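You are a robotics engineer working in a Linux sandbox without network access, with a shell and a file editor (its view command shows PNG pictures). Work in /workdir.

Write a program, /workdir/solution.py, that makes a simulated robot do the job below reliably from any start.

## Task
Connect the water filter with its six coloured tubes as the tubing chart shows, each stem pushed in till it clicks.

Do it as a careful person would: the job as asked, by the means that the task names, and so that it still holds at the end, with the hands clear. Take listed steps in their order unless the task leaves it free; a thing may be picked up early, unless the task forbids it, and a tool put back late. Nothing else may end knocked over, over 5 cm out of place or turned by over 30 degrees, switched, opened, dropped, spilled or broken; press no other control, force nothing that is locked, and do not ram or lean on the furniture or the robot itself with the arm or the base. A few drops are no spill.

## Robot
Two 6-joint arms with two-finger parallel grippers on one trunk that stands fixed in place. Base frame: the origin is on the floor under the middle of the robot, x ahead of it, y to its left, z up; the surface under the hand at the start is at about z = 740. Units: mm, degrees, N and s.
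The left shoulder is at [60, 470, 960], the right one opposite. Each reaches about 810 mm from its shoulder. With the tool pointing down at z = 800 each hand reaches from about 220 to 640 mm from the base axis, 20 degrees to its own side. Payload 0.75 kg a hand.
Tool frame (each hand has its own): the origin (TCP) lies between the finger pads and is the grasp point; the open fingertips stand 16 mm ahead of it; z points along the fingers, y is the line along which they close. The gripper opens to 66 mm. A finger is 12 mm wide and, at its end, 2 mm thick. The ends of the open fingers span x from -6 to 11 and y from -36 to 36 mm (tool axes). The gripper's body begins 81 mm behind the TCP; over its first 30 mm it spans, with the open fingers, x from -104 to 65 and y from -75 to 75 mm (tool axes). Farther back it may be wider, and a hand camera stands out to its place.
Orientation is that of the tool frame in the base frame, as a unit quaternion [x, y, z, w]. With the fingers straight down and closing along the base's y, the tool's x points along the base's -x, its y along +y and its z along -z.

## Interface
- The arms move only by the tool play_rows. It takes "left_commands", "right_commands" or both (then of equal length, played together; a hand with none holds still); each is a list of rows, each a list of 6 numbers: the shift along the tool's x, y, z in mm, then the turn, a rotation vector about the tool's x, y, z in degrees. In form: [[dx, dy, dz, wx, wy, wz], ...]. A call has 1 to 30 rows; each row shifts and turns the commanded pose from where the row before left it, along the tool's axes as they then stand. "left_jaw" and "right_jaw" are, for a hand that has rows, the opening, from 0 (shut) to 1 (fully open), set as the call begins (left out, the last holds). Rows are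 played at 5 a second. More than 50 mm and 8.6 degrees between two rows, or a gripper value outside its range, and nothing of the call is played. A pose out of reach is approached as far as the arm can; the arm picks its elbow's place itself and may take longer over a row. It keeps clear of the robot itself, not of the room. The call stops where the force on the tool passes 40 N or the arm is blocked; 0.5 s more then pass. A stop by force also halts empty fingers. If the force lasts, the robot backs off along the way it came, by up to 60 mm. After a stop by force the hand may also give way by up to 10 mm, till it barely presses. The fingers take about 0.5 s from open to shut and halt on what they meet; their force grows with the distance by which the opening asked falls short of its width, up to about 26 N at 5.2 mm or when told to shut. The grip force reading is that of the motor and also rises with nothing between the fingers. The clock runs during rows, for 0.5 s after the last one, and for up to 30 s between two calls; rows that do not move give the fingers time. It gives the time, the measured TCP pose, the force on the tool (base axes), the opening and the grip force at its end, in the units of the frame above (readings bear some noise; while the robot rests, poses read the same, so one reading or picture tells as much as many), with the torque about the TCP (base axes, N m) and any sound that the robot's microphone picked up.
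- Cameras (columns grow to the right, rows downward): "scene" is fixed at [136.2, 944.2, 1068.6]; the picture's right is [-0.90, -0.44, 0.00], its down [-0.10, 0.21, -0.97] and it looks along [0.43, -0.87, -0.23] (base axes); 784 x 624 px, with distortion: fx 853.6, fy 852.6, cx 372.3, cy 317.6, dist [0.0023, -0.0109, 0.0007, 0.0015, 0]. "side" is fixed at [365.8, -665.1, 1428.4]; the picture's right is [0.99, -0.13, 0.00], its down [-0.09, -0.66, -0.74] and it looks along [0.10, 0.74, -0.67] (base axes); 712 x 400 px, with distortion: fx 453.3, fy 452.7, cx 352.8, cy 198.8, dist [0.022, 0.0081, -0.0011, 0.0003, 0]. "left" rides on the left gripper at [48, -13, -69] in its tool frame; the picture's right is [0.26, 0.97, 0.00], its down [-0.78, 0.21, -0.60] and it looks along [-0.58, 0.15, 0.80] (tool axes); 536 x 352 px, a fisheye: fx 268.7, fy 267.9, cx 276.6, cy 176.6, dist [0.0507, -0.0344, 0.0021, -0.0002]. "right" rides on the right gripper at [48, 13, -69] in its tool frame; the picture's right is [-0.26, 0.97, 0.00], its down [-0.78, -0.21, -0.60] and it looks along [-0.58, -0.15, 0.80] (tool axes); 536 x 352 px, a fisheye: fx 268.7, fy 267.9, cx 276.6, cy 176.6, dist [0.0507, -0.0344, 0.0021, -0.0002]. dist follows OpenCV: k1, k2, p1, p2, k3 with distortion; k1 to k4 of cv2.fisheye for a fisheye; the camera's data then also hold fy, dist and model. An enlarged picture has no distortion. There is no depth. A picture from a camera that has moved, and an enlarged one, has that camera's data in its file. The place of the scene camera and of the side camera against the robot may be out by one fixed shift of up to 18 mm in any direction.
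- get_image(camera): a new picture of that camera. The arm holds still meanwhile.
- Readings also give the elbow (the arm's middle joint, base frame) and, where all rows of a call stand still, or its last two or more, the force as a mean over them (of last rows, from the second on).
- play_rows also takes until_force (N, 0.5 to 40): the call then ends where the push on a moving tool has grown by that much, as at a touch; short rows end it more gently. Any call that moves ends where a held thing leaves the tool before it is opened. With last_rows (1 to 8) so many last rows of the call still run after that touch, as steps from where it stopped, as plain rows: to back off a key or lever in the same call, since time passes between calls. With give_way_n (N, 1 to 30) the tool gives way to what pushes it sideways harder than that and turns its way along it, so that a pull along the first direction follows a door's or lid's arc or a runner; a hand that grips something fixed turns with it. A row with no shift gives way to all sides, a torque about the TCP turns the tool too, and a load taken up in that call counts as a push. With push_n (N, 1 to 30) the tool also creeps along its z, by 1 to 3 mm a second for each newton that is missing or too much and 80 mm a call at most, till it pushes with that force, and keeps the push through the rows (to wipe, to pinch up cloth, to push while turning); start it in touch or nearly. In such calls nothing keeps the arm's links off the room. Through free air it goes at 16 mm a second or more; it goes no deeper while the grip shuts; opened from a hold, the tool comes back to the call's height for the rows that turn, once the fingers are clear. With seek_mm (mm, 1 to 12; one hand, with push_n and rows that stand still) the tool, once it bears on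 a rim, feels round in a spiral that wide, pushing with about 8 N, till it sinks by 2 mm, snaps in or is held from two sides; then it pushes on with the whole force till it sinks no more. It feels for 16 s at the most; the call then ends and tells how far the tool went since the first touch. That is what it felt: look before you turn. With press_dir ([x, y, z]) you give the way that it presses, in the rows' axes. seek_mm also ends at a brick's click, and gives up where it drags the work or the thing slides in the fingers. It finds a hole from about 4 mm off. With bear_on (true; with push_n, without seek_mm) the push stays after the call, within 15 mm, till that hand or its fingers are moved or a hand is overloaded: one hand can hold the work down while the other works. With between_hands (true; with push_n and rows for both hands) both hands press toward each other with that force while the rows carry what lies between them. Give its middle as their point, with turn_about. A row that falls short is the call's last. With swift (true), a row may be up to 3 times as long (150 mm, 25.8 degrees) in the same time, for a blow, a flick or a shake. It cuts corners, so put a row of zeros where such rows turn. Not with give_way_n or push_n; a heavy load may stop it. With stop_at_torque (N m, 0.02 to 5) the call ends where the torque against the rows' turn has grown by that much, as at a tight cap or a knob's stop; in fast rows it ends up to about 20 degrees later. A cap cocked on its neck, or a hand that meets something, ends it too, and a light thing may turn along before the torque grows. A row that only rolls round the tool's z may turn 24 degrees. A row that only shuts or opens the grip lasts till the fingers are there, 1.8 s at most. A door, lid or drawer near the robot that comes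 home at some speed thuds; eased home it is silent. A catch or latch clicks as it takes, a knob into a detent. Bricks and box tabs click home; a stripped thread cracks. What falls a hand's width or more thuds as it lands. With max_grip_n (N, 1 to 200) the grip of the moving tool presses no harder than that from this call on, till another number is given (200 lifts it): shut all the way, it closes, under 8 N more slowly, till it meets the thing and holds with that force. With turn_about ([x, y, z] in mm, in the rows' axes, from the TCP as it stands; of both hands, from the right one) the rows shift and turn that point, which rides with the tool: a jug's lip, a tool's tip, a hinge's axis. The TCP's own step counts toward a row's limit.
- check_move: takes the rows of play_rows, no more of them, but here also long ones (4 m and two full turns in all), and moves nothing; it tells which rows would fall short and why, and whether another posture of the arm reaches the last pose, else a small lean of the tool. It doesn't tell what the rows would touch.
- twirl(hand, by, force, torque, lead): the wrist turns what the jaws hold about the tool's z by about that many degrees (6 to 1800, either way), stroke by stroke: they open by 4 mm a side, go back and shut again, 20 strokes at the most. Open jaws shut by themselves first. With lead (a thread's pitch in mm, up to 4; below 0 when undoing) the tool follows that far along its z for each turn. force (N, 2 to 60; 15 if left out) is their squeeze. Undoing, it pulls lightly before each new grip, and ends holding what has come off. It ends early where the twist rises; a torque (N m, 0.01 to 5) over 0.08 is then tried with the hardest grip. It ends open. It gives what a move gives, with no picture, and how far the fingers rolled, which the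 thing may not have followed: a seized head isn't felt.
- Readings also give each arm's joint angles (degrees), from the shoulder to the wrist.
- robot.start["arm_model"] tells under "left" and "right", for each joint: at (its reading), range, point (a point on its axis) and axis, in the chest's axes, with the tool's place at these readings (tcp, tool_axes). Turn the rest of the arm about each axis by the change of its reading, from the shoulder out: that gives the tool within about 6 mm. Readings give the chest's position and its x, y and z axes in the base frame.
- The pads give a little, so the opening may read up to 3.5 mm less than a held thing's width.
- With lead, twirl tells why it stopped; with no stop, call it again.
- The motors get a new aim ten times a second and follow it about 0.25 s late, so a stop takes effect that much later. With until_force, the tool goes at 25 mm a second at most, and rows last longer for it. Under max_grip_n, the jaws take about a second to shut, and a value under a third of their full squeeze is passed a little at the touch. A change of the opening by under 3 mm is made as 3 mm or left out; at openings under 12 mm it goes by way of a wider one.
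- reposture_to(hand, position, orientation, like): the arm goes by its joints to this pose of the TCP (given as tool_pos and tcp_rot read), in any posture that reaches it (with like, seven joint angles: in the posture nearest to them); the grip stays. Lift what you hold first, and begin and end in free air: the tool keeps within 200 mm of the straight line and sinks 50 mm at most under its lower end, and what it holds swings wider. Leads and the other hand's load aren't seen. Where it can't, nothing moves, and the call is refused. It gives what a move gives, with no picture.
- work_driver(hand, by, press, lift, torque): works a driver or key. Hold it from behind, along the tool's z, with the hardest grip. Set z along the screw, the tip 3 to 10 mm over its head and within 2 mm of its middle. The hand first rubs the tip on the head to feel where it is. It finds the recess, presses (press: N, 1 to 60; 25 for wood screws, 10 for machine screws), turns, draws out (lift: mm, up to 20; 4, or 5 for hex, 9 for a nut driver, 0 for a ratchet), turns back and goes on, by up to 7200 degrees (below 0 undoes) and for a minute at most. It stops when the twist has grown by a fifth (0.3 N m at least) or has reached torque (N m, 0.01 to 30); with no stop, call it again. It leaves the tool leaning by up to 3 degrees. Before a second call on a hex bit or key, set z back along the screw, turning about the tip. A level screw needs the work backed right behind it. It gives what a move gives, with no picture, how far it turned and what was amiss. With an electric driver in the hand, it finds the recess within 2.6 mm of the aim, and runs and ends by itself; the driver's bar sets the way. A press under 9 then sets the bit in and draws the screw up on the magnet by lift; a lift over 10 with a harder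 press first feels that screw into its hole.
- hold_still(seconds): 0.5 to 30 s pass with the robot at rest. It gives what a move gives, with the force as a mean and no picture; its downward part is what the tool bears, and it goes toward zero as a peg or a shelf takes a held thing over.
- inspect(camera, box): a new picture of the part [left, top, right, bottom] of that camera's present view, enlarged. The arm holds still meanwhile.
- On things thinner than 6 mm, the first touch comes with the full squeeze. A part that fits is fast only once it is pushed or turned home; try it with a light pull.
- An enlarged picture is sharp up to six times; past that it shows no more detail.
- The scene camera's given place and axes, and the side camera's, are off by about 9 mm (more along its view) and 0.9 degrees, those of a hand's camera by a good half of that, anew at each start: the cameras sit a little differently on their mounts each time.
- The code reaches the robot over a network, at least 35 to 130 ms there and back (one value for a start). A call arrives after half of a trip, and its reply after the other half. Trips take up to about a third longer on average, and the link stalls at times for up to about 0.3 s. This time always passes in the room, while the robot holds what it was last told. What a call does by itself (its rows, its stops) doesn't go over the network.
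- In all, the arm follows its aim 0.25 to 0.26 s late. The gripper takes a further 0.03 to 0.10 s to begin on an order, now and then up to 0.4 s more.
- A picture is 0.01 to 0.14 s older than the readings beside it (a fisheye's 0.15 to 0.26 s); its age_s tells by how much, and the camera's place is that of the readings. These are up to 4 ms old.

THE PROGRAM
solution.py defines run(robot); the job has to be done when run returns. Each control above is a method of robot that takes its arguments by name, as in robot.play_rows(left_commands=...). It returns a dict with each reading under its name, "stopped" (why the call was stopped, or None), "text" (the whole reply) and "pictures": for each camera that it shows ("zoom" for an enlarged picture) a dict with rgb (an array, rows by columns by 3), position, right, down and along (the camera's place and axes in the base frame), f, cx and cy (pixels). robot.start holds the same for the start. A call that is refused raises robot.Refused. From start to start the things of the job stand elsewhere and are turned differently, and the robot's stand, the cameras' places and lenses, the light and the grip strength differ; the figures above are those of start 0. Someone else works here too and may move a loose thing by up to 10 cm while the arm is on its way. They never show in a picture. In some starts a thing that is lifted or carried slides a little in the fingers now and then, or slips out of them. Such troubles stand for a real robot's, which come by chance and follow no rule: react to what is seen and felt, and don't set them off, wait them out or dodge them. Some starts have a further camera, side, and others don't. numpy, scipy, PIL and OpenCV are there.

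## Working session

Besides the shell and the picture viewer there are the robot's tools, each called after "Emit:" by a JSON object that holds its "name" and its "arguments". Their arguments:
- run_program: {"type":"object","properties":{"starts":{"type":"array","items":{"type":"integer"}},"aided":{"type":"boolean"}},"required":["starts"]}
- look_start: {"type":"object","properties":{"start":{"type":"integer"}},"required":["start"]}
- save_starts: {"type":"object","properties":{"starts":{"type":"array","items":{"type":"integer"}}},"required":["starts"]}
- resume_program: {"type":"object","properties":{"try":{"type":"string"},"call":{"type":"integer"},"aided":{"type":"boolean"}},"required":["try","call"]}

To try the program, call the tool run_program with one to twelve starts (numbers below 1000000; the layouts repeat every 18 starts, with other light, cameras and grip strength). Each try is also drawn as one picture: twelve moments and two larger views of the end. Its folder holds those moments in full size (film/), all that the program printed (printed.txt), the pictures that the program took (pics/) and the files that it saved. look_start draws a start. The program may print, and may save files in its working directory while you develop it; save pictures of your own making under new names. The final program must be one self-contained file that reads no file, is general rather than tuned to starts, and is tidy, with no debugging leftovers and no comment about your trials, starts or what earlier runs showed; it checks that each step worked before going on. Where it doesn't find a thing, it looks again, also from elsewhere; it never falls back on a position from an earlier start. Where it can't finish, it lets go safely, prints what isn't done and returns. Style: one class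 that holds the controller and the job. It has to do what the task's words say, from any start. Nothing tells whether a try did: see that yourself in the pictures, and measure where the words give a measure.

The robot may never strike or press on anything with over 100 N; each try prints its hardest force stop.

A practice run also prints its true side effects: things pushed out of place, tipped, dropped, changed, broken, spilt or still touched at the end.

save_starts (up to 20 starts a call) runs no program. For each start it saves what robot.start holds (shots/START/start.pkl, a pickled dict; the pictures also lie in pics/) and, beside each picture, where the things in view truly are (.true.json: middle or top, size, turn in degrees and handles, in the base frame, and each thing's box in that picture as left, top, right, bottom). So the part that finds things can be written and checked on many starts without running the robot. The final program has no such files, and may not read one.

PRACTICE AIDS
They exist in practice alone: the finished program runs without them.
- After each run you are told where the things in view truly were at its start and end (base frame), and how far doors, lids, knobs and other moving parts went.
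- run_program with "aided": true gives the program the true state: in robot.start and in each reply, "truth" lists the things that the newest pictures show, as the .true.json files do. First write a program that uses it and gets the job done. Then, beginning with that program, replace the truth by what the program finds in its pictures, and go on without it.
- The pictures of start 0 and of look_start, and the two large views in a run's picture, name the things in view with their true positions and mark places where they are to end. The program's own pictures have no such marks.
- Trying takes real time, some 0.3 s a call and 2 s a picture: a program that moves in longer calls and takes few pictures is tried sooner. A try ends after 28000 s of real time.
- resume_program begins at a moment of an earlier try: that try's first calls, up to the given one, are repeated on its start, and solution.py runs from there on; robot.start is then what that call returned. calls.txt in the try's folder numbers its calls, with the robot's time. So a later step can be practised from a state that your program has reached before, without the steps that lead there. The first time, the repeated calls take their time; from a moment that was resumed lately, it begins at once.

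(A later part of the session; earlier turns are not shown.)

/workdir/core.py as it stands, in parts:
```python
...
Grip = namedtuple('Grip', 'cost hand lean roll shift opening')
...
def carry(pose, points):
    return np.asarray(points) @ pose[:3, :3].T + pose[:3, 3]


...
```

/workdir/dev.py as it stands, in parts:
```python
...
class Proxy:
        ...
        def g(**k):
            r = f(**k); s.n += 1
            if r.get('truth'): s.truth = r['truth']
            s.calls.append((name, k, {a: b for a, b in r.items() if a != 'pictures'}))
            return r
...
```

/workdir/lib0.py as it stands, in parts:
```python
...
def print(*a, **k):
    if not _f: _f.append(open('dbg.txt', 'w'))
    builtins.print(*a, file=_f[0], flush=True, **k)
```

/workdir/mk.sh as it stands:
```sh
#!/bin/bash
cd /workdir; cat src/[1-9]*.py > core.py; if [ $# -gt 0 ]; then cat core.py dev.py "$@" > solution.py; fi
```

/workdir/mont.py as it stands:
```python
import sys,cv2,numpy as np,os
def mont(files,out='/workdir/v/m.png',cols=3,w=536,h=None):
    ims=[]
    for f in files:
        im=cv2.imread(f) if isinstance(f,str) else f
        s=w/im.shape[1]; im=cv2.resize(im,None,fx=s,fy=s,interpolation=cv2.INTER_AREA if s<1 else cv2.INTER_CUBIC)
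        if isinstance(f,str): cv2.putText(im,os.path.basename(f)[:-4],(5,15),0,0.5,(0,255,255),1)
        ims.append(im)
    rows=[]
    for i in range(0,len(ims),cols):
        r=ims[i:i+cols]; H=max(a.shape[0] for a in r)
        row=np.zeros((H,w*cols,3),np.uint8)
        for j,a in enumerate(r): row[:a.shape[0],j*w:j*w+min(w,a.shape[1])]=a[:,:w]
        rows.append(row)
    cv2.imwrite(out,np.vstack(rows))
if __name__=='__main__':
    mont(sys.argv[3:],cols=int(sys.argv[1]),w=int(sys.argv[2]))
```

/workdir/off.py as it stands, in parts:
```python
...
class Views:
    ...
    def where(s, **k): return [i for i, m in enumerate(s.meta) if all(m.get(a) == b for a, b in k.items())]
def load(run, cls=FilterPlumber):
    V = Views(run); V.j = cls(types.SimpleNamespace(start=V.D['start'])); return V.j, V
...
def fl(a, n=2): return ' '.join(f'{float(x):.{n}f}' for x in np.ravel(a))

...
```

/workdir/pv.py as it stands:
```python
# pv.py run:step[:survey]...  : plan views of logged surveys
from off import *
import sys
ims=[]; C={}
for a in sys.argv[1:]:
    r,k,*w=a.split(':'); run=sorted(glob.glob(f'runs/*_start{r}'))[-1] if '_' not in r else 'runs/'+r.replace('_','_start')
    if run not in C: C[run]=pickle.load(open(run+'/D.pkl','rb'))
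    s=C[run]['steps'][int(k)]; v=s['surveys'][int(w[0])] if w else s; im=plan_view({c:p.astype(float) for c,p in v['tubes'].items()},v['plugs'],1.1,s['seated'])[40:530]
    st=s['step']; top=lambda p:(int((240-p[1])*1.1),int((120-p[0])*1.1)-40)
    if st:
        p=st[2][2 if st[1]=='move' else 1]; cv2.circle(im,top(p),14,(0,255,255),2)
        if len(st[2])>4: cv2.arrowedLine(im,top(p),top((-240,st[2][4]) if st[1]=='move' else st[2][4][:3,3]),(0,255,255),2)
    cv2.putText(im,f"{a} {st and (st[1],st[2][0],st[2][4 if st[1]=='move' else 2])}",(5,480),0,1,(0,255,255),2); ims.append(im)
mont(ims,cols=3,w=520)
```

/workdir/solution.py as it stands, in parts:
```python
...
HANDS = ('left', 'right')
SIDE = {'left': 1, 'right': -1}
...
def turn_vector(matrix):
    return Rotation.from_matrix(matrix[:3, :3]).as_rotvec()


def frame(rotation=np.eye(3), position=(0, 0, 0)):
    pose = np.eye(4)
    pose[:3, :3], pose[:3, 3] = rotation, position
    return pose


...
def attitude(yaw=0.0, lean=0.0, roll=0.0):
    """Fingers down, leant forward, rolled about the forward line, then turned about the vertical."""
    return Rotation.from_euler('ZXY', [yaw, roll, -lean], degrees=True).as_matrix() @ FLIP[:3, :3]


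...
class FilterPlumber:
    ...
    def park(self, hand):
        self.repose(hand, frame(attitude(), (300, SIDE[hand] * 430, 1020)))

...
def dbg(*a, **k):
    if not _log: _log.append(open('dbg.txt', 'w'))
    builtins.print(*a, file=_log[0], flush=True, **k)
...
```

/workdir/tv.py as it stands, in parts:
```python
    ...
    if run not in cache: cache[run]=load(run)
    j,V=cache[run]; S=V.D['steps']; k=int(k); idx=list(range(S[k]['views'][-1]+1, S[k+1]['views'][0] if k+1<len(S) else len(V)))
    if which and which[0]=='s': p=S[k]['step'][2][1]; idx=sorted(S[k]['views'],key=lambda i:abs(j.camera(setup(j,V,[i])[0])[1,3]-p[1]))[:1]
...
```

View /workdir/v/m.png

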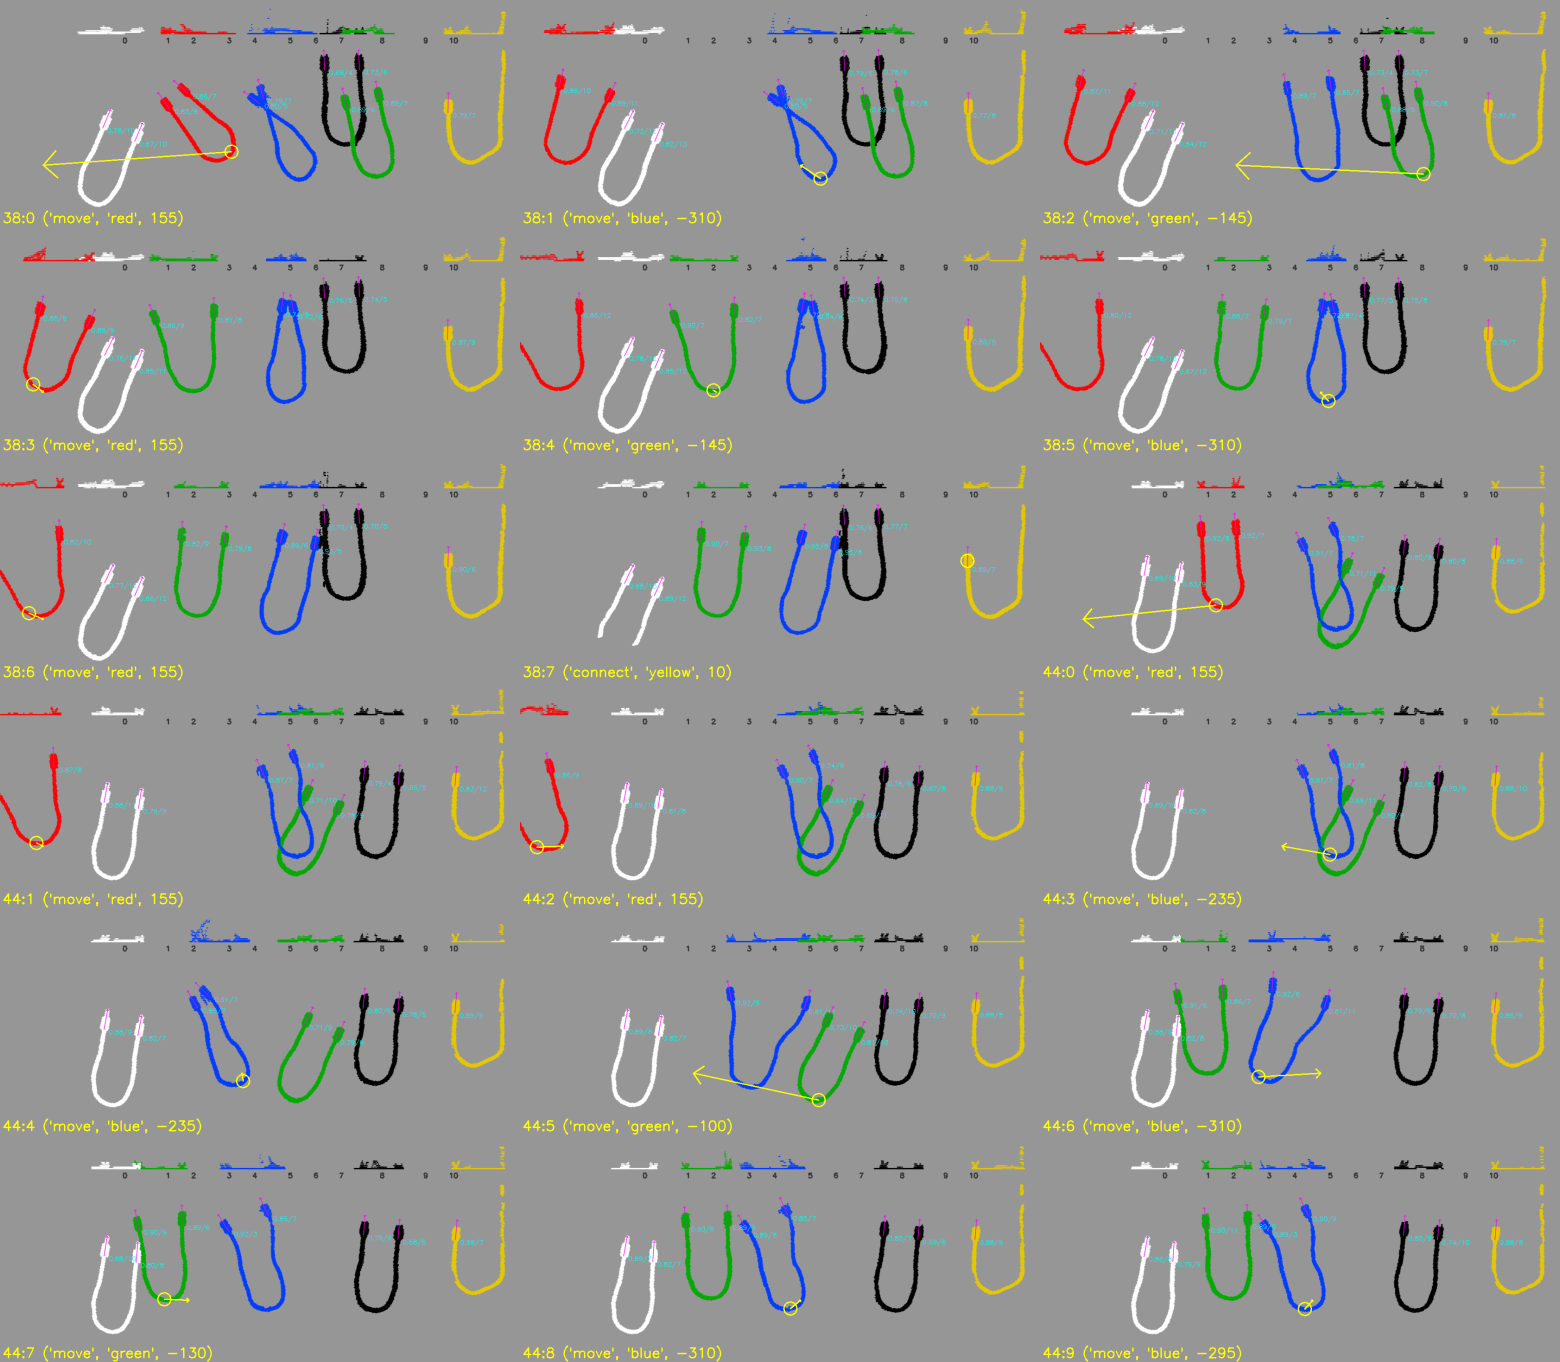

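```bash
cd /workdir; sed -i "s/S\[k+1\]\['views'\]\[0\] if/S[k+1].get('surveys',[S[k+1]])[0]['views'][0] if/" tv.py; cat > t34.py <<'EOF'
from off import *
import sys
for run in sys.argv[1:]:
    j,V=load(run); C=V.D['calls']; S=V.D['steps']
    for k,s in enumerate(S):
        if not s['step'] or s['step'][1]=='connect': continue
        n1=S[k+1]['n'] if k+1<len(S) else len(C); a=s['step'][2]; p=a[2 if s['step'][1]=='move' else 1]; g=Grip(*a[3]); h=g.hand
        v=[m for m in V.meta if m['hand']==h and m['n']<=s['n']+8][-1]; j.calibration[h]=v['cal']; out=[]
        for i in range(s['n'],n1):
            if C[i][1].get('max_grip_n')==14:
                z=[]
                for r in (C[i-3][2],C[i-2][2],C[i-1][2],C[i][2]):
                    j.reading=r; w=j.where(h); z.append(f"{carry(w,[0,0,16])[2]:.1f}({r[h+'_force'][2]:.0f})")
                out.append(' '.join(z)+f" w{r[h+'_gripper_width']}")
        print(run[-2:],k,s['step'][1][0],a[0][:3],h[0],fl(p[:3],0),g.lean,g.roll,'|',' | '.join(out))
EOF
python3 t34.py runs/030_start{36,40,41,44}; python3 tv.py 4 390 36:4 36:8 40:2 40:3 41:0 41:3 44:8 36:1
```

```text
36 0 m red l -258 -46 3 5 0 | 10.4(6) 2.6(6) 0.9(19) 0.9(3) w6.5
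36 1 m red l -264 -57 3 18 0 | 
36 2 m red l -257 -41 3 18 0 | 11.5(6) 4.9(5) 2.4(15) 2.1(24) w5.3
36 3 m gre l -182 -249 3 18 0 | 9.5(4) 3.7(5) 1.7(11) 2.1(11) w5.6
36 4 m blu l -280 -159 3 5 0 | 10.1(6) 9.9(5) 9.4(4) 9.1(5) w0.0 | 19.6(6) 10.9(5) 8.7(6) 8.8(4) w0.0
36 5 m blu l -280 -161 3 5 0 | 11.0(5) 9.7(5) 9.2(4) 8.6(4) w0.0 | 16.8(5) 10.4(5) 8.8(4) 8.7(4) w0.0
36 6 m blu l -280 -158 3 5 0 | 9.6(5) 9.5(6) 9.2(6) 8.8(5) w0.3 | 16.4(5) 8.9(5) 8.0(3) 8.0(3) w0.0
36 7 m blu l -280 -156 3 5 0 | 10.7(6) 10.6(6) 10.0(3) 9.2(3) w0.0 | 20.0(6) 14.1(5) 9.8(5) 8.9(3) w0.0
36 8 m blu l -279 -166 3 5 -15 | 13.3(5) 5.5(5) 3.3(17) 2.8(14) w5.6
36 9 m gre l -239 -53 3 5 0 | 9.4(5) 1.6(6) 0.8(23) 0.7(2) w5.3
36 15 s blu r -137 -463 3 8 0 | 11.0(4) 2.7(4) 0.4(10) 0.2(8) w5.0
40 0 m red l -213 -56 3 5 -15 | 13.7(5) 6.5(6) 3.0(16) 2.5(17) w5.8
40 1 m gre l -208 -302 3 30 -15 | 12.3(5) 7.3(6) 5.6(11) 5.6(11) w5.3
40 2 m blu l -321 -228 4 30 -15 | 12.5(4) 11.1(4) 10.6(4) 10.1(5) w0.0 | 16.0(4) 9.6(5) 9.1(4) 9.7(8) w0.0
40 3 m blu l -323 -232 3 30 -15 | 11.8(5) 11.8(6) 11.5(4) 11.1(3) w0.0 | 16.0(5) 11.7(5) 11.2(3) 11.0(5) w0.0
40 4 m gre l -237 -99 3 5 0 | 10.1(5) 2.5(6) 1.8(19) 1.4(27) w5.4
40 5 m blu l -322 -221 3 30 -15 | 13.4(4) 11.2(5) 10.9(4) 10.5(4) w0.9 | 13.6(6) 12.9(17) 11.7(9) 10.3(7) w0.2
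40 6 m gre l -236 -108 3 5 0 | 9.8(5) 2.3(5) 1.7(21) 1.5(25) w5.4
40 7 m blu l -322 -224 4 30 -15 | 12.5(5) 11.0(5) 10.8(5) 10.5(4) w0.0 | 15.4(6) 11.3(5) 10.7(4) 10.9(4) w0.0
40 8 m gre l -227 -110 3 5 0 | 8.6(4) 3.0(6) 1.8(19) 1.6(24) w5.4
40 9 m blu l -324 -221 3 30 -15 | 12.1(6) 12.1(4) 11.7(4) 11.0(2) w0.0 | 16.1(5) 11.3(7) 10.6(4) 11.0(4) w0.0
40 10 m gre l -228 -119 3 5 0 | 9.7(6) 1.9(4) 1.6(19) 1.5(18) w5.3
40 11 m whi l -245 110 3 18 0 | 9.9(5) 4.1(5) 2.5(21) 2.5(27) w6.0
41 0 m bla r -320 -409 3 18 0 | 12.3(5) 11.6(11) 11.8(9) 11.6(9) w0.4 | 11.7(7) 11.2(11) 11.7(8) 11.6(9) w0.0
41 1 m bla r -319 -404 3 18 0 | 12.2(6) 11.8(13) 11.4(10) 11.5(9) w0.0 | 11.5(9) 11.0(10) 10.9(10) 10.8(11) w0.0
41 2 m bla r -317 -401 3 18 0 | 11.9(6) 11.2(13) 11.8(10) 11.5(10) w0.0 | 11.6(6) 11.0(9) 11.2(10) 11.2(9) w0.0
41 3 m whi l -334 21 3 5 15 | 17.9(5) 17.7(6) 17.5(1) 17.4(3) w0.4 | 30.7(6) 23.5(6) 19.4(4) 18.7(4) w0.0
41 4 m bla r -318 -404 3 18 0 | 11.9(5) 11.3(10) 11.7(10) 11.5(8) w0.0 | 11.7(8) 11.8(11) 11.4(10) 11.4(9) w0.0
41 5 m whi l -334 19 3 5 15 | 12.5(6) 10.0(6) 9.5(3) 9.3(3) w0.0 | 18.2(6) 14.7(5) 11.6(5) 11.5(5) w0.0
41 6 m bla r -318 -402 3 18 0 | 12.1(6) 11.3(12) 11.1(9) 10.9(8) w0.4 | 12.3(8) 12.1(11) 12.1(12) 12.0(12) w0.0
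41 7 m blu r -254 -350 3 5 -15 | 13.8(4) 7.0(4) 3.3(6) 2.4(3) w5.2
41 8 m gre l -213 -341 3 30 -15 | 12.2(5) 6.7(4) 4.7(9) 4.2(5) w5.2
41 9 m blu l -268 -523 3 18 0 | 10.4(3) 4.1(4) 1.0(4) 1.2(5) w5.5
41 10 m whi l -336 20 3 5 15 | 18.9(7) 18.7(6) 18.2(3) 18.1(4) w0.0 | 31.2(6) 23.9(4) 18.7(6) 18.7(3) w0.0
41 11 m whi l -335 20 3 5 15 | 18.6(7) 18.4(6) 18.1(3) 18.0(4) w1.0 | 31.1(6) 24.0(7) 19.9(6) 19.7(4) w0.0
41 12 m whi l -334 20 3 5 15 | 19.4(6) 19.3(7) 18.3(6) 17.8(4) w1.0 | 29.7(6) 22.7(7) 18.8(6) 18.4(4) w0.0
41 17 s blu r -158 -517 3 8 0 | 12.6(4) 4.2(4) 0.8(10) 0.8(8) w5.2
41 19 s blu r -122 -465 3 8 0 | 13.3(3) 3.5(4) 0.8(5) 0.7(6) w4.9
41 25 m red l -296 -32 3 5 0 | 8.6(6) 2.1(6) 0.4(8) 0.3(14) w5.0
44 0 m red l -214 -105 3 18 0 | 9.9(5) 4.7(5) 0.8(5) 0.5(4) w5.6
44 1 m red l -234 168 3 18 0 | 11.8(5) 4.4(5) 0.0(15) 0.0(17) w5.2
44 2 m red l -242 207 10 18 0 | 14.7(6) 8.6(5) 3.6(6) 3.2(5) w4.8
44 3 m blu l -257 -328 3 30 0 | 10.8(4) 4.4(4) 1.7(7) 1.7(6) w5.2
44 4 m blu l -256 -236 3 5 0 | 10.9(4) 3.9(5) -0.7(5) -0.8(7) w5.2
44 5 m gre l -293 -346 4 5 -15 | 13.4(3) 6.6(5) 2.6(4) 2.3(4) w5.6
44 6 m blu l -248 -189 3 30 0 | 9.4(5) 4.0(6) 1.5(7) 1.4(5) w4.8
44 7 m gre l -239 -83 3 5 0 | 8.6(6) 3.2(6) -0.9(7) -0.9(4) w5.2
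44 8 m blu l -257 -290 4 18 0 | 13.3(5) 13.1(4) 13.1(3) 13.1(3) w0.8 | 21.9(3) 15.5(4) 8.4(5) 9.1(2) w0.0
44 9 m blu l -258 -280 3 18 0 | 11.8(5) 3.8(5) 0.7(6) 0.5(6) w5.6
44 14 s blu r -131 -464 3 8 0 | 10.2(3) 2.1(4) 1.2(7) 1.2(7) w5.2
```

View /workdir/v/m.png

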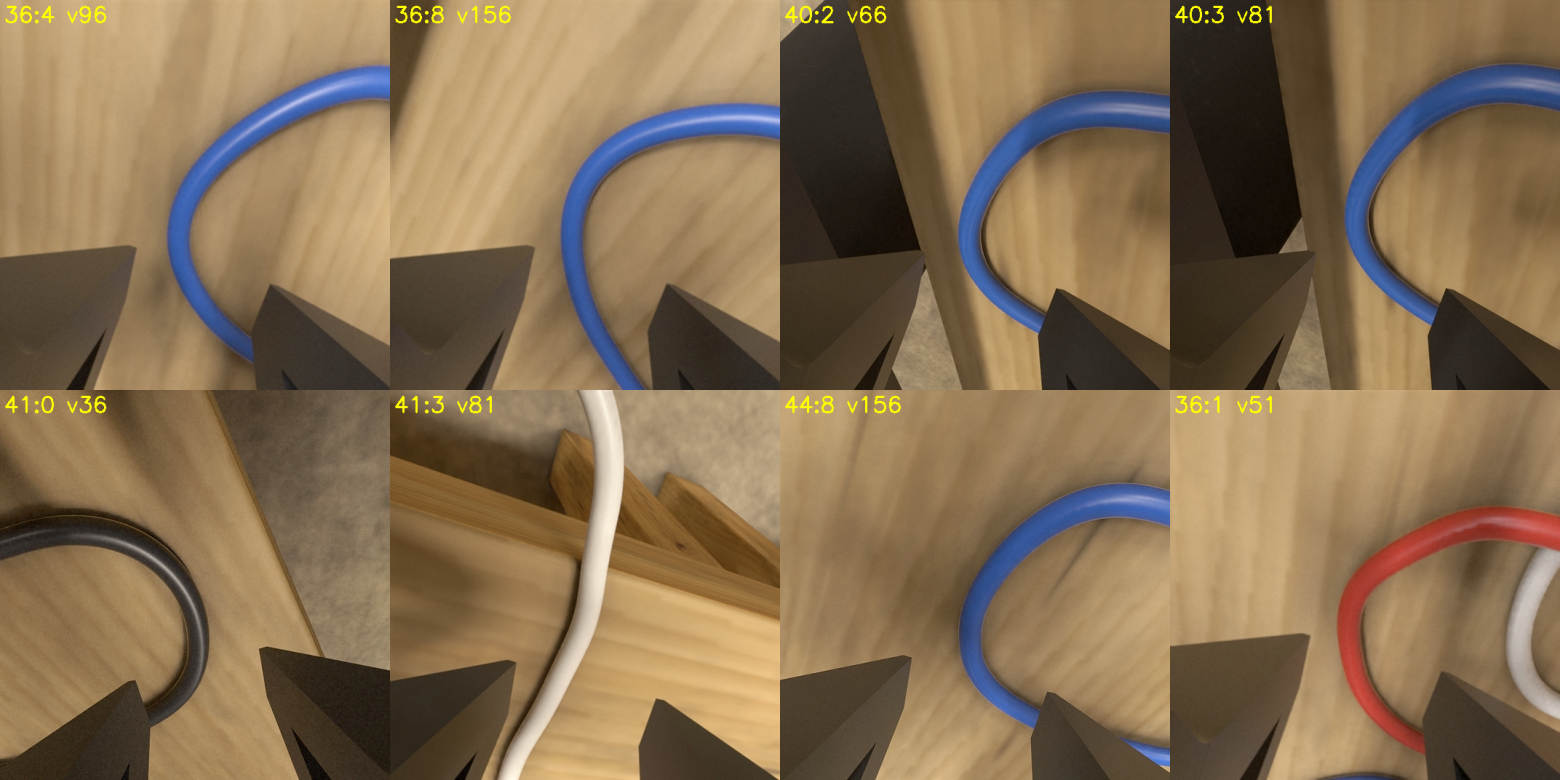

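```bash
cd /workdir; python3 - <<'EOF'
from off import *
for r,ns in ((36,(289,290,296)),(40,(191,192)),(41,(80,231)),(44,(520,521,522))):
    j,V=load(f'runs/030_start{r}'); C=V.D['calls']
    for n in ns:
        c=C[n-1]; h='left' if 'left_commands' in c[1] else 'right'
        print(r,n,c[1][h+'_commands'][0],c[2][h+'_tool_pos'],c[2][h+'_joint angles'],c[2][h+'_elbow'],[l for l in c[2]['text'].split('\n') if not l.startswith(('left_','right_','chest','t:'))])
print(np.degrees(j.arm['left']['range']))
EOF
```

```text
36 289 [-0.2, 0.1, 7.1, 0.07, -0.1, -0.02] [237.0, 260.7, 766.1] [47.8, 14.4, 0.0, 140.0, 7.3, 22.3, -50.6] [148.9, 372.0, 1236.0] ["left hand out of reach, approached as far as the arm can: row 1 (row 1: the arm would meet the robot's body; short by 7.0 mm and 0.0 degrees)", "left joints allow a turn about the tool's z of: [0.0, -130.0]", 'stops so far: 2, the hardest at 46 N']
36 290 [-2.3, 2.3, 2.9, -0.23, -0.3, 0.0] [236.3, 260.4, 765.6] [47.6, 14.4, 0.0, 140.1, 8.4, 22.3, -52.1] [148.9, 372.0, 1236.0] ["left hand out of reach, approached as far as the arm can: row 1 (row 1: the arm would meet the robot's body; short by 5.0 mm and 0.0 degrees)", "left joints allow a turn about the tool's z of: [0.0, -130.0]", 'stops so far: 2, the hardest at 46 N']
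36 296 [-0.6, 0.4, 3.4, -0.09, -0.05, 0.03] [236.1, 260.8, 764.9] [47.5, 14.6, 0.0, 140.0, 8.8, 22.3, -52.8] [150.1, 371.9, 1235.1] ["left hand out of reach, approached as far as the arm can: row 2 (row 2: the arm would meet the robot's body; short by 4.0 mm and 0.0 degrees)", "left joints allow a turn about the tool's z of: [0.0, -130.0]", 'stops so far: 2, the hardest at 46 N']
40 191 [0.7, -0.8, 6.8, 0.06, 0.16, -0.14] [213.8, 144.6, 768.1] [46.8, 26.9, 0.0, 126.0, 61.4, 39.1, -109.7] [188.9, 332.2, 1201.1] ["left hand out of reach, approached as far as the arm can: row 1 (row 1: the arm would meet the robot's body; short by 4.0 mm and 0.0 degrees)", "left joints allow a turn about the tool's z of: [0.0, -140.0]"]
40 192 [0.5, -0.3, 3.7, 0.02, 0.09, -0.08] [213.3, 144.9, 767.6] [46.8, 27.0, 0.0, 126.1, 61.4, 39.1, -109.7] [189.0, 332.2, 1200.0] ["left hand out of reach, approached as far as the arm can: row 1 (row 1: the arm would meet the robot's body; short by 4.0 mm and 0.0 degrees)", "left joints allow a turn about the tool's z of: [0.0, -140.0]"]
41 80 [0.8, -0.2, 7.8, -0.0, 0.16, 0.09] [250.3, 12.7, 768.8] [67.3, 38.1, 0.0, 94.2, 6.6, 28.8, -5.8] [149.9, -256.0, 1158.9] ["right hand out of reach, approached as far as the arm can: row 1 (row 1: the arm would meet the robot's body; short by 3.0 mm and 0.0 degrees)", "right joints allow a turn about the tool's z of: [110.0, 0.0]"]
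41 231 [0.2, 0.5, 9.1, -0.16, 0.1, -0.0] [233.1, 436.5, 773.3] [26.5, 6.4, 0.0, 155.3, -31.6, 26.9, 66.9] [142.9, 429.0, 1252.1] ["left hand out of reach, approached as far as the arm can: row 1 (row 1: the arm would meet the robot's body; short by 9.0 mm and 0.0 degrees)", "left joints allow a turn about the tool's z of: [20.0, -30.0]"]
44 520 [0.7, -0.6, 9.4, 0.11, 0.01, 0.04] [256.5, 26.8, 769.5] [65.0, 33.6, 0.0, 102.9, 6.0, 25.3, -16.9] [151.0, 274.9, 1177.0] ["left hand out of reach, approached as far as the arm can: row 1 (row 1: the arm would meet the robot's body; short by 3.0 mm and 0.0 degrees)", "left joints allow a turn about the tool's z of: [0.0, -130.0]"]
44 521 [0.5, -0.3, 8.3, 0.14, 0.04, 0.04] [256.1, 25.7, 769.3] [65.1, 33.7, 0.0, 102.8, 6.3, 25.2, -17.1] [150.9, 273.9, 1176.0] ["left hand out of reach, approached as far as the arm can: row 1 (row 1: the arm would meet the robot's body; short by 7.0 mm and 0.0 degrees)", "left joints allow a turn about the tool's z of: [0.0, -140.0]"]
44 522 [0.5, 0.0, 4.2, 0.03, 0.06, 0.02] [256.0, 24.2, 769.3] [65.1, 33.8, 0.0, 102.7, 6.7, 25.0, -17.7] [150.9, 273.9, 1176.0] ["left hand out of reach, approached as far as the arm can: row 1 (row 1: the arm would meet the robot's body; short by 4.0 mm and 0.0 degrees)", "left joints allow a turn about the tool's z of: [0.0, -140.0]"]
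[[-175.  175.]
 [-104.   70.]
 [   2.  178.]
 [-175.  175.]
 [-105.  126.]
 [-175.  175.]]
```

```bash
cd /workdir; cp solution.py /tmp/sol_full.py; cat > e10.py <<'EOF'
class Exp(Dev):
    def ask(s, hand, poses):
        rows, last = [], s.aim[hand]
        for pose in poses:
            row = np.linalg.inv(last) @ pose; last = pose
            rows.append([*row[:3, 3].round(1), *np.degrees(turn_vector(row)).round(2)])
        return s.robot.check_move(**{hand + '_commands': np.array(rows).tolist()})
    def work(s):
        for hand in HANDS: s.park(hand)
        first = 0
        for hand, y, yaw in (('left', 260, -90), ('left', 30, -90), ('right', -150, 90), ('left', 430, 0), ('left', 150, 0), ('left', 150, -45)):
            for lean, roll in ((5, 0), (5, -15), (5, -30), (18, 0), (30, -15)):
                out = ''
                for x in range(190, 300, 15):
                    R = attitude(yaw, lean, roll * SIDE[hand] * (yaw != 0))
                    p = frame(R, np.array([x, y, 740]) - 16 * R[:, 2])
                    t = time.time(); r = s.ask(hand, [p @ frame(position=(0, 0, -120)), p])
                    if first < 8 and x in (190, 295): dbg({k: v for k, v in r.items()}, time.time() - t); first += 1
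                    out += 'B' if 'body' in r['text'] else 'x' if 'short' in r['text'] and 'short by' in r['text'] else '.'
                dbg(hand, y, yaw, lean, roll, out)
EOF
./mk.sh e10.py
```

```text
(no output)
```

Emit:
{"name": "run_program", "arguments": {"starts": [36,41], "aided": true}}

```text
start 36: the program ran to its end; ended at 37 s after 242 calls; force stops 0; side effects: none; picture: runs/031_start36/film.png
truly, at the start (base frame, mm): red tube middle [316.0, 342.0, 746.0]; red stem plug middle [403.0, 299.0, 748.0], turned -134.0 degrees; red stem plug middle [390.0, 277.0, 748.0], turned -114.0 degrees; white tube middle [353.0, 393.0, 744.0]; white stem plug middle [423.0, 472.0, 747.0], turned -61.0 degrees; white stem plug middle [457.0, 405.0, 747.0], turned -64.0 degrees; green tube middle [376.0, 125.0, 744.0]; green stem plug middle [475.0, 93.0, 747.0], turned -127.0 degrees; green stem plug middle [434.0, 39.0, 747.0], turned -127.0 degrees; blue tube middle [318.0, 249.0, 744.0]; blue stem plug middle [436.0, 248.0, 747.0], turned -107.0 degrees; blue stem plug middle [416.0, 183.0, 747.0], turned -107.0 degrees; black tube middle [372.0, -50.0, 744.0]; black stem plug middle [467.0, -10.0, 747.0], turned -86.0 degrees; black stem plug middle [472.0, -78.0, 747.0], turned -86.0 degrees; yellow tube middle [370.0, -295.0, 752.0]
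truly, at the end (base frame, mm): red tube middle [316.0, 342.0, 746.0]; red stem plug middle [403.0, 299.0, 748.0], turned -134.0 degrees; red stem plug middle [390.0, 277.0, 748.0], turned -114.0 degrees; white tube middle [353.0, 393.0, 744.0]; white stem plug middle [423.0, 472.0, 747.0], turned -61.0 degrees; white stem plug middle [457.0, 405.0, 747.0], turned -64.0 degrees; green tube middle [376.0, 125.0, 744.0]; green stem plug middle [475.0, 93.0, 747.0], turned -127.0 degrees; green stem plug middle [434.0, 39.0, 747.0], turned -127.0 degrees; blue tube middle [318.0, 249.0, 744.0]; blue stem plug middle [436.0, 248.0, 747.0], turned -107.0 degrees; blue stem plug middle [416.0, 183.0, 747.0], turned -107.0 degrees; black tube middle [372.0, -50.0, 744.0]; black stem plug middle [467.0, -10.0, 747.0], turned -86.0 degrees; black stem plug middle [472.0, -78.0, 747.0], turned -86.0 degrees; yellow tube middle [370.0, -295.0, 752.0]
seated 0 steps 0

start 41: the program ran to its end; ended at 28 s after 242 calls; force stops 0; side effects: none; picture: runs/031_start41/film.png
truly, at the start (base frame, mm): red tube middle [331.0, 371.0, 744.0]; red stem plug middle [431.0, 345.0, 747.0], turned -124.0 degrees; red stem plug middle [393.0, 288.0, 747.0], turned -124.0 degrees; white tube middle [248.0, 399.0, 745.0]; white stem plug middle [352.0, 435.0, 747.0], turned -89.0 degrees; white stem plug middle [339.0, 345.0, 748.0], turned -100.0 degrees; green tube middle [421.0, 85.0, 744.0]; green stem plug middle [524.0, 98.0, 747.0], turned -102.0 degrees; green stem plug middle [511.0, 31.0, 747.0], turned -102.0 degrees; blue tube middle [379.0, 123.0, 746.0]; blue stem plug middle [462.0, 203.0, 748.0], turned -60.0 degrees; blue stem plug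 middle [474.0, 179.0, 748.0], turned -45.0 degrees; black tube middle [314.0, 4.0, 744.0]; black stem plug middle [413.0, 20.0, 747.0], turned -100.0 degrees; black stem plug middle [410.0, -28.0, 747.0], turned -91.0 degrees; yellow tube middle [439.0, -278.0, 752.0]
truly, at the end (base frame, mm): red tube middle [331.0, 371.0, 744.0]; red stem plug middle [431.0, 345.0, 747.0], turned -124.0 degrees; red stem plug middle [393.0, 288.0, 747.0], turned -124.0 degrees; white tube middle [248.0, 399.0, 745.0]; white stem plug middle [352.0, 435.0, 747.0], turned -89.0 degrees; white stem plug middle [339.0, 345.0, 748.0], turned -100.0 degrees; green tube middle [421.0, 85.0, 744.0]; green stem plug middle [524.0, 98.0, 747.0], turned -102.0 degrees; green stem plug middle [511.0, 31.0, 747.0], turned -102.0 degrees; blue tube middle [379.0, 123.0, 746.0]; blue stem plug middle [462.0, 203.0, 748.0], turned -60.0 degrees; blue stem plug middle [474.0, 179.0, 748.0], turned -45.0 degrees; black tube middle [314.0, 4.0, 744.0]; black stem plug middle [413.0, 20.0, 747.0], turned -100.0 degrees; black stem plug middle [410.0, -28.0, 747.0], turned -91.0 degrees; yellow tube middle [439.0, -278.0, 752.0]
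seated 0 steps 0
```

```bash
cd /workdir; cut -c1-700 runs/031_start36/dbg.txt | head -8; paste <(grep -v "^{" runs/031_start36/dbg.txt) <(grep -v "^{" runs/031_start41/dbg.txt | awk '{print $6}') | column -t
```

```text
{'stopped': None, 'text': "left hand would fall short: row 2 (row 2: the arm would meet the robot's body; short by 98.0 mm and 0.0 degrees; no clear posture reaches the last pose from here)", 'left hand would fall short': "row 2 (row 2: the arm would meet the robot's body; short by 98.0 mm and 0.0 degrees; no clear posture reaches the last pose from here)", 'truth': [{'name': 'red tube', 'centre': [316.0, 342.0, 746.0], 'corners': [[255.0, 358.0, 744.0], [372.0, 284.0, 748.0], [390.0, 312.0, 749.0], [291.0, 392.0, 749.0]], 'top_z': 750.0}, {'name': 'red stem plug', 'centre': [403.0, 299.0, 748.0], 'size': [15.0, 15.0, 40.0], 'yaw': -134.0, 'tilt': 86, 'foot_top_z': [738.0, 757.0]}, {'name': 
{'stopped': None, 'text': 'every row is in reach', 'every row is in reach': '', 'truth': [{'name': 'red tube', 'centre': [316.0, 342.0, 746.0], 'corners': [[255.0, 358.0, 744.0], [372.0, 284.0, 748.0], [390.0, 312.0, 749.0], [291.0, 392.0, 749.0]], 'top_z': 750.0}, {'name': 'red stem plug', 'centre': [403.0, 299.0, 748.0], 'size': [15.0, 15.0, 40.0], 'yaw': -134.0, 'tilt': 86, 'foot_top_z': [738.0, 757.0]}, {'name': 'red stem plug', 'centre': [390.0, 277.0, 748.0], 'size': [15.0, 15.0, 40.0], 'yaw': -114.0, 'tilt': 90, 'foot_top_z': [740.0, 755.0]}, {'name': 'white tube', 'centre': [353.0, 393.0, 744.0], 'corners': [[294.0, 390.0, 743.0], [316.0, 345.0, 743.0], [440.0, 397.0, 747.0], [406.0,
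left 260 -90 5 0 BBBBB...
{'stopped': None, 'text': "left hand would fall short: row 2 (row 2: the arm would meet the robot's body; short by 87.0 mm and 0.0 degrees; no clear posture reaches the last pose from here)", 'left hand would fall short': "row 2 (row 2: the arm would meet the robot's body; short by 87.0 mm and 0.0 degrees; no clear posture reaches the last pose from here)", 'truth': [{'name': 'red tube', 'centre': [316.0, 342.0, 746.0], 'corners': [[255.0, 358.0, 744.0], [372.0, 284.0, 748.0], [390.0, 312.0, 749.0], [291.0, 392.0, 749.0]], 'top_z': 750.0}, {'name': 'red stem plug', 'centre': [403.0, 299.0, 748.0], 'size': [15.0, 15.0, 40.0], 'yaw': -134.0, 'tilt': 86, 'foot_top_z': [738.0, 757.0]}, {'name': 
{'stopped': None, 'text': 'every row is in reach', 'every row is in reach': '', 'truth': [{'name': 'red tube', 'centre': [316.0, 342.0, 746.0], 'corners': [[255.0, 358.0, 744.0], [372.0, 284.0, 748.0], [390.0, 312.0, 749.0], [291.0, 392.0, 749.0]], 'top_z': 750.0}, {'name': 'red stem plug', 'centre': [403.0, 299.0, 748.0], 'size': [15.0, 15.0, 40.0], 'yaw': -134.0, 'tilt': 86, 'foot_top_z': [738.0, 757.0]}, {'name': 'red stem plug', 'centre': [390.0, 277.0, 748.0], 'size': [15.0, 15.0, 40.0], 'yaw': -114.0, 'tilt': 90, 'foot_top_z': [740.0, 755.0]}, {'name': 'white tube', 'centre': [353.0, 393.0, 744.0], 'corners': [[294.0, 390.0, 743.0], [316.0, 345.0, 743.0], [440.0, 397.0, 747.0], [406.0,
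left 260 -90 5 -15 BB......
{'stopped': None, 'text': "left hand would fall short: row 2 (row 2: the arm would meet the robot's body; short by 37.0 mm and 0.0 degrees; no clear posture reaches the last pose from here)", 'left hand would fall short': "row 2 (row 2: the arm would meet the robot's body; short by 37.0 mm and 0.0 degrees; no clear posture reaches the last pose from here)", 'truth': [{'name': 'red tube', 'centre': [316.0, 342.0, 746.0], 'corners': [[255.0, 358.0, 744.0], [372.0, 284.0, 748.0], [390.0, 312.0, 749.0], [291.0, 392.0, 749.0]], 'top_z': 750.0}, {'name': 'red stem plug', 'centre': [403.0, 299.0, 748.0], 'size': [15.0, 15.0, 40.0], 'yaw': -134.0, 'tilt': 86, 'foot_top_z': [738.0, 757.0]}, {'name': 
{'stopped': None, 'text': 'every row is in reach', 'every row is in reach': '', 'truth': [{'name': 'red tube', 'centre': [316.0, 342.0, 746.0], 'corners': [[255.0, 358.0, 744.0], [372.0, 284.0, 748.0], [390.0, 312.0, 749.0], [291.0, 392.0, 749.0]], 'top_z': 750.0}, {'name': 'red stem plug', 'centre': [403.0, 299.0, 748.0], 'size': [15.0, 15.0, 40.0], 'yaw': -134.0, 'tilt': 86, 'foot_top_z': [738.0, 757.0]}, {'name': 'red stem plug', 'centre': [390.0, 277.0, 748.0], 'size': [15.0, 15.0, 40.0], 'yaw': -114.0, 'tilt': 90, 'foot_top_z': [740.0, 755.0]}, {'name': 'white tube', 'centre': [353.0, 393.0, 744.0], 'corners': [[294.0, 390.0, 743.0], [316.0, 345.0, 743.0], [440.0, 397.0, 747.0], [406.0,bash: column: command not found
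```

```bash
cd /workdir; cp /tmp/sol_full.py solution.py; paste <(grep -v "^{" runs/031_start36/dbg.txt) <(grep -v "^{" runs/031_start41/dbg.txt | awk '{print $6}'); python3 pv.py 37:2 37:3 37:4 37:5 37:6 37:7 37:8 42:2 42:3 42:4 42:5 42:6 39:4 39:6 39:7
```

```text
left 260 -90 5 0 BBBBB...	BBBBB...
left 260 -90 5 -15 BB......	BB......
left 260 -90 5 -30 B.......	B.......
left 260 -90 18 0 BBBBB...	BBBBB...
left 260 -90 30 -15 BBB.....	BBB.....
left 30 -90 5 0 BBBBB...	BBBBB...
left 30 -90 5 -15 BB......	BB......
left 30 -90 5 -30 B.......	B.......
left 30 -90 18 0 BBBBB...	BBBBB...
left 30 -90 30 -15 BBB.....	BBB.....
right -150 90 5 0 BBBBB...	BBBBB...
right -150 90 5 -15 BB......	BB......
right -150 90 5 -30 B.......	B.......
right -150 90 18 0 BBBBB...	BBBBB...
right -150 90 30 -15 BBB.....	BBB.....
left 430 0 5 0 BBBBB...	BBBBB...
left 430 0 5 -15 BBBBB...	BBBBB...
left 430 0 5 -30 BBBBB...	BBBBB...
left 430 0 18 0 BBBBBBxx	BBBBBBxx
left 430 0 30 -15 BBBBBBBB	BBBBBBBB
left 150 0 5 0 BBBBB...	BBBBB...
left 150 0 5 -15 BBBBB...	BBBBB...
left 150 0 5 -30 BBBBB...	BBBBB...
left 150 0 18 0 BBBBBB..	BBBBBB..
left 150 0 30 -15 BBBBBBBB	BBBBBBBB
left 150 -45 5 0 BBBB....	BBBB....
left 150 -45 5 -15 BBB.....	BBB.....
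left 150 -45 5 -30 BB......	BB......
left 150 -45 18 0 BBBBB...	BBBBB...
left 150 -45 30 -15 xxBBB...	xxBBB...
```

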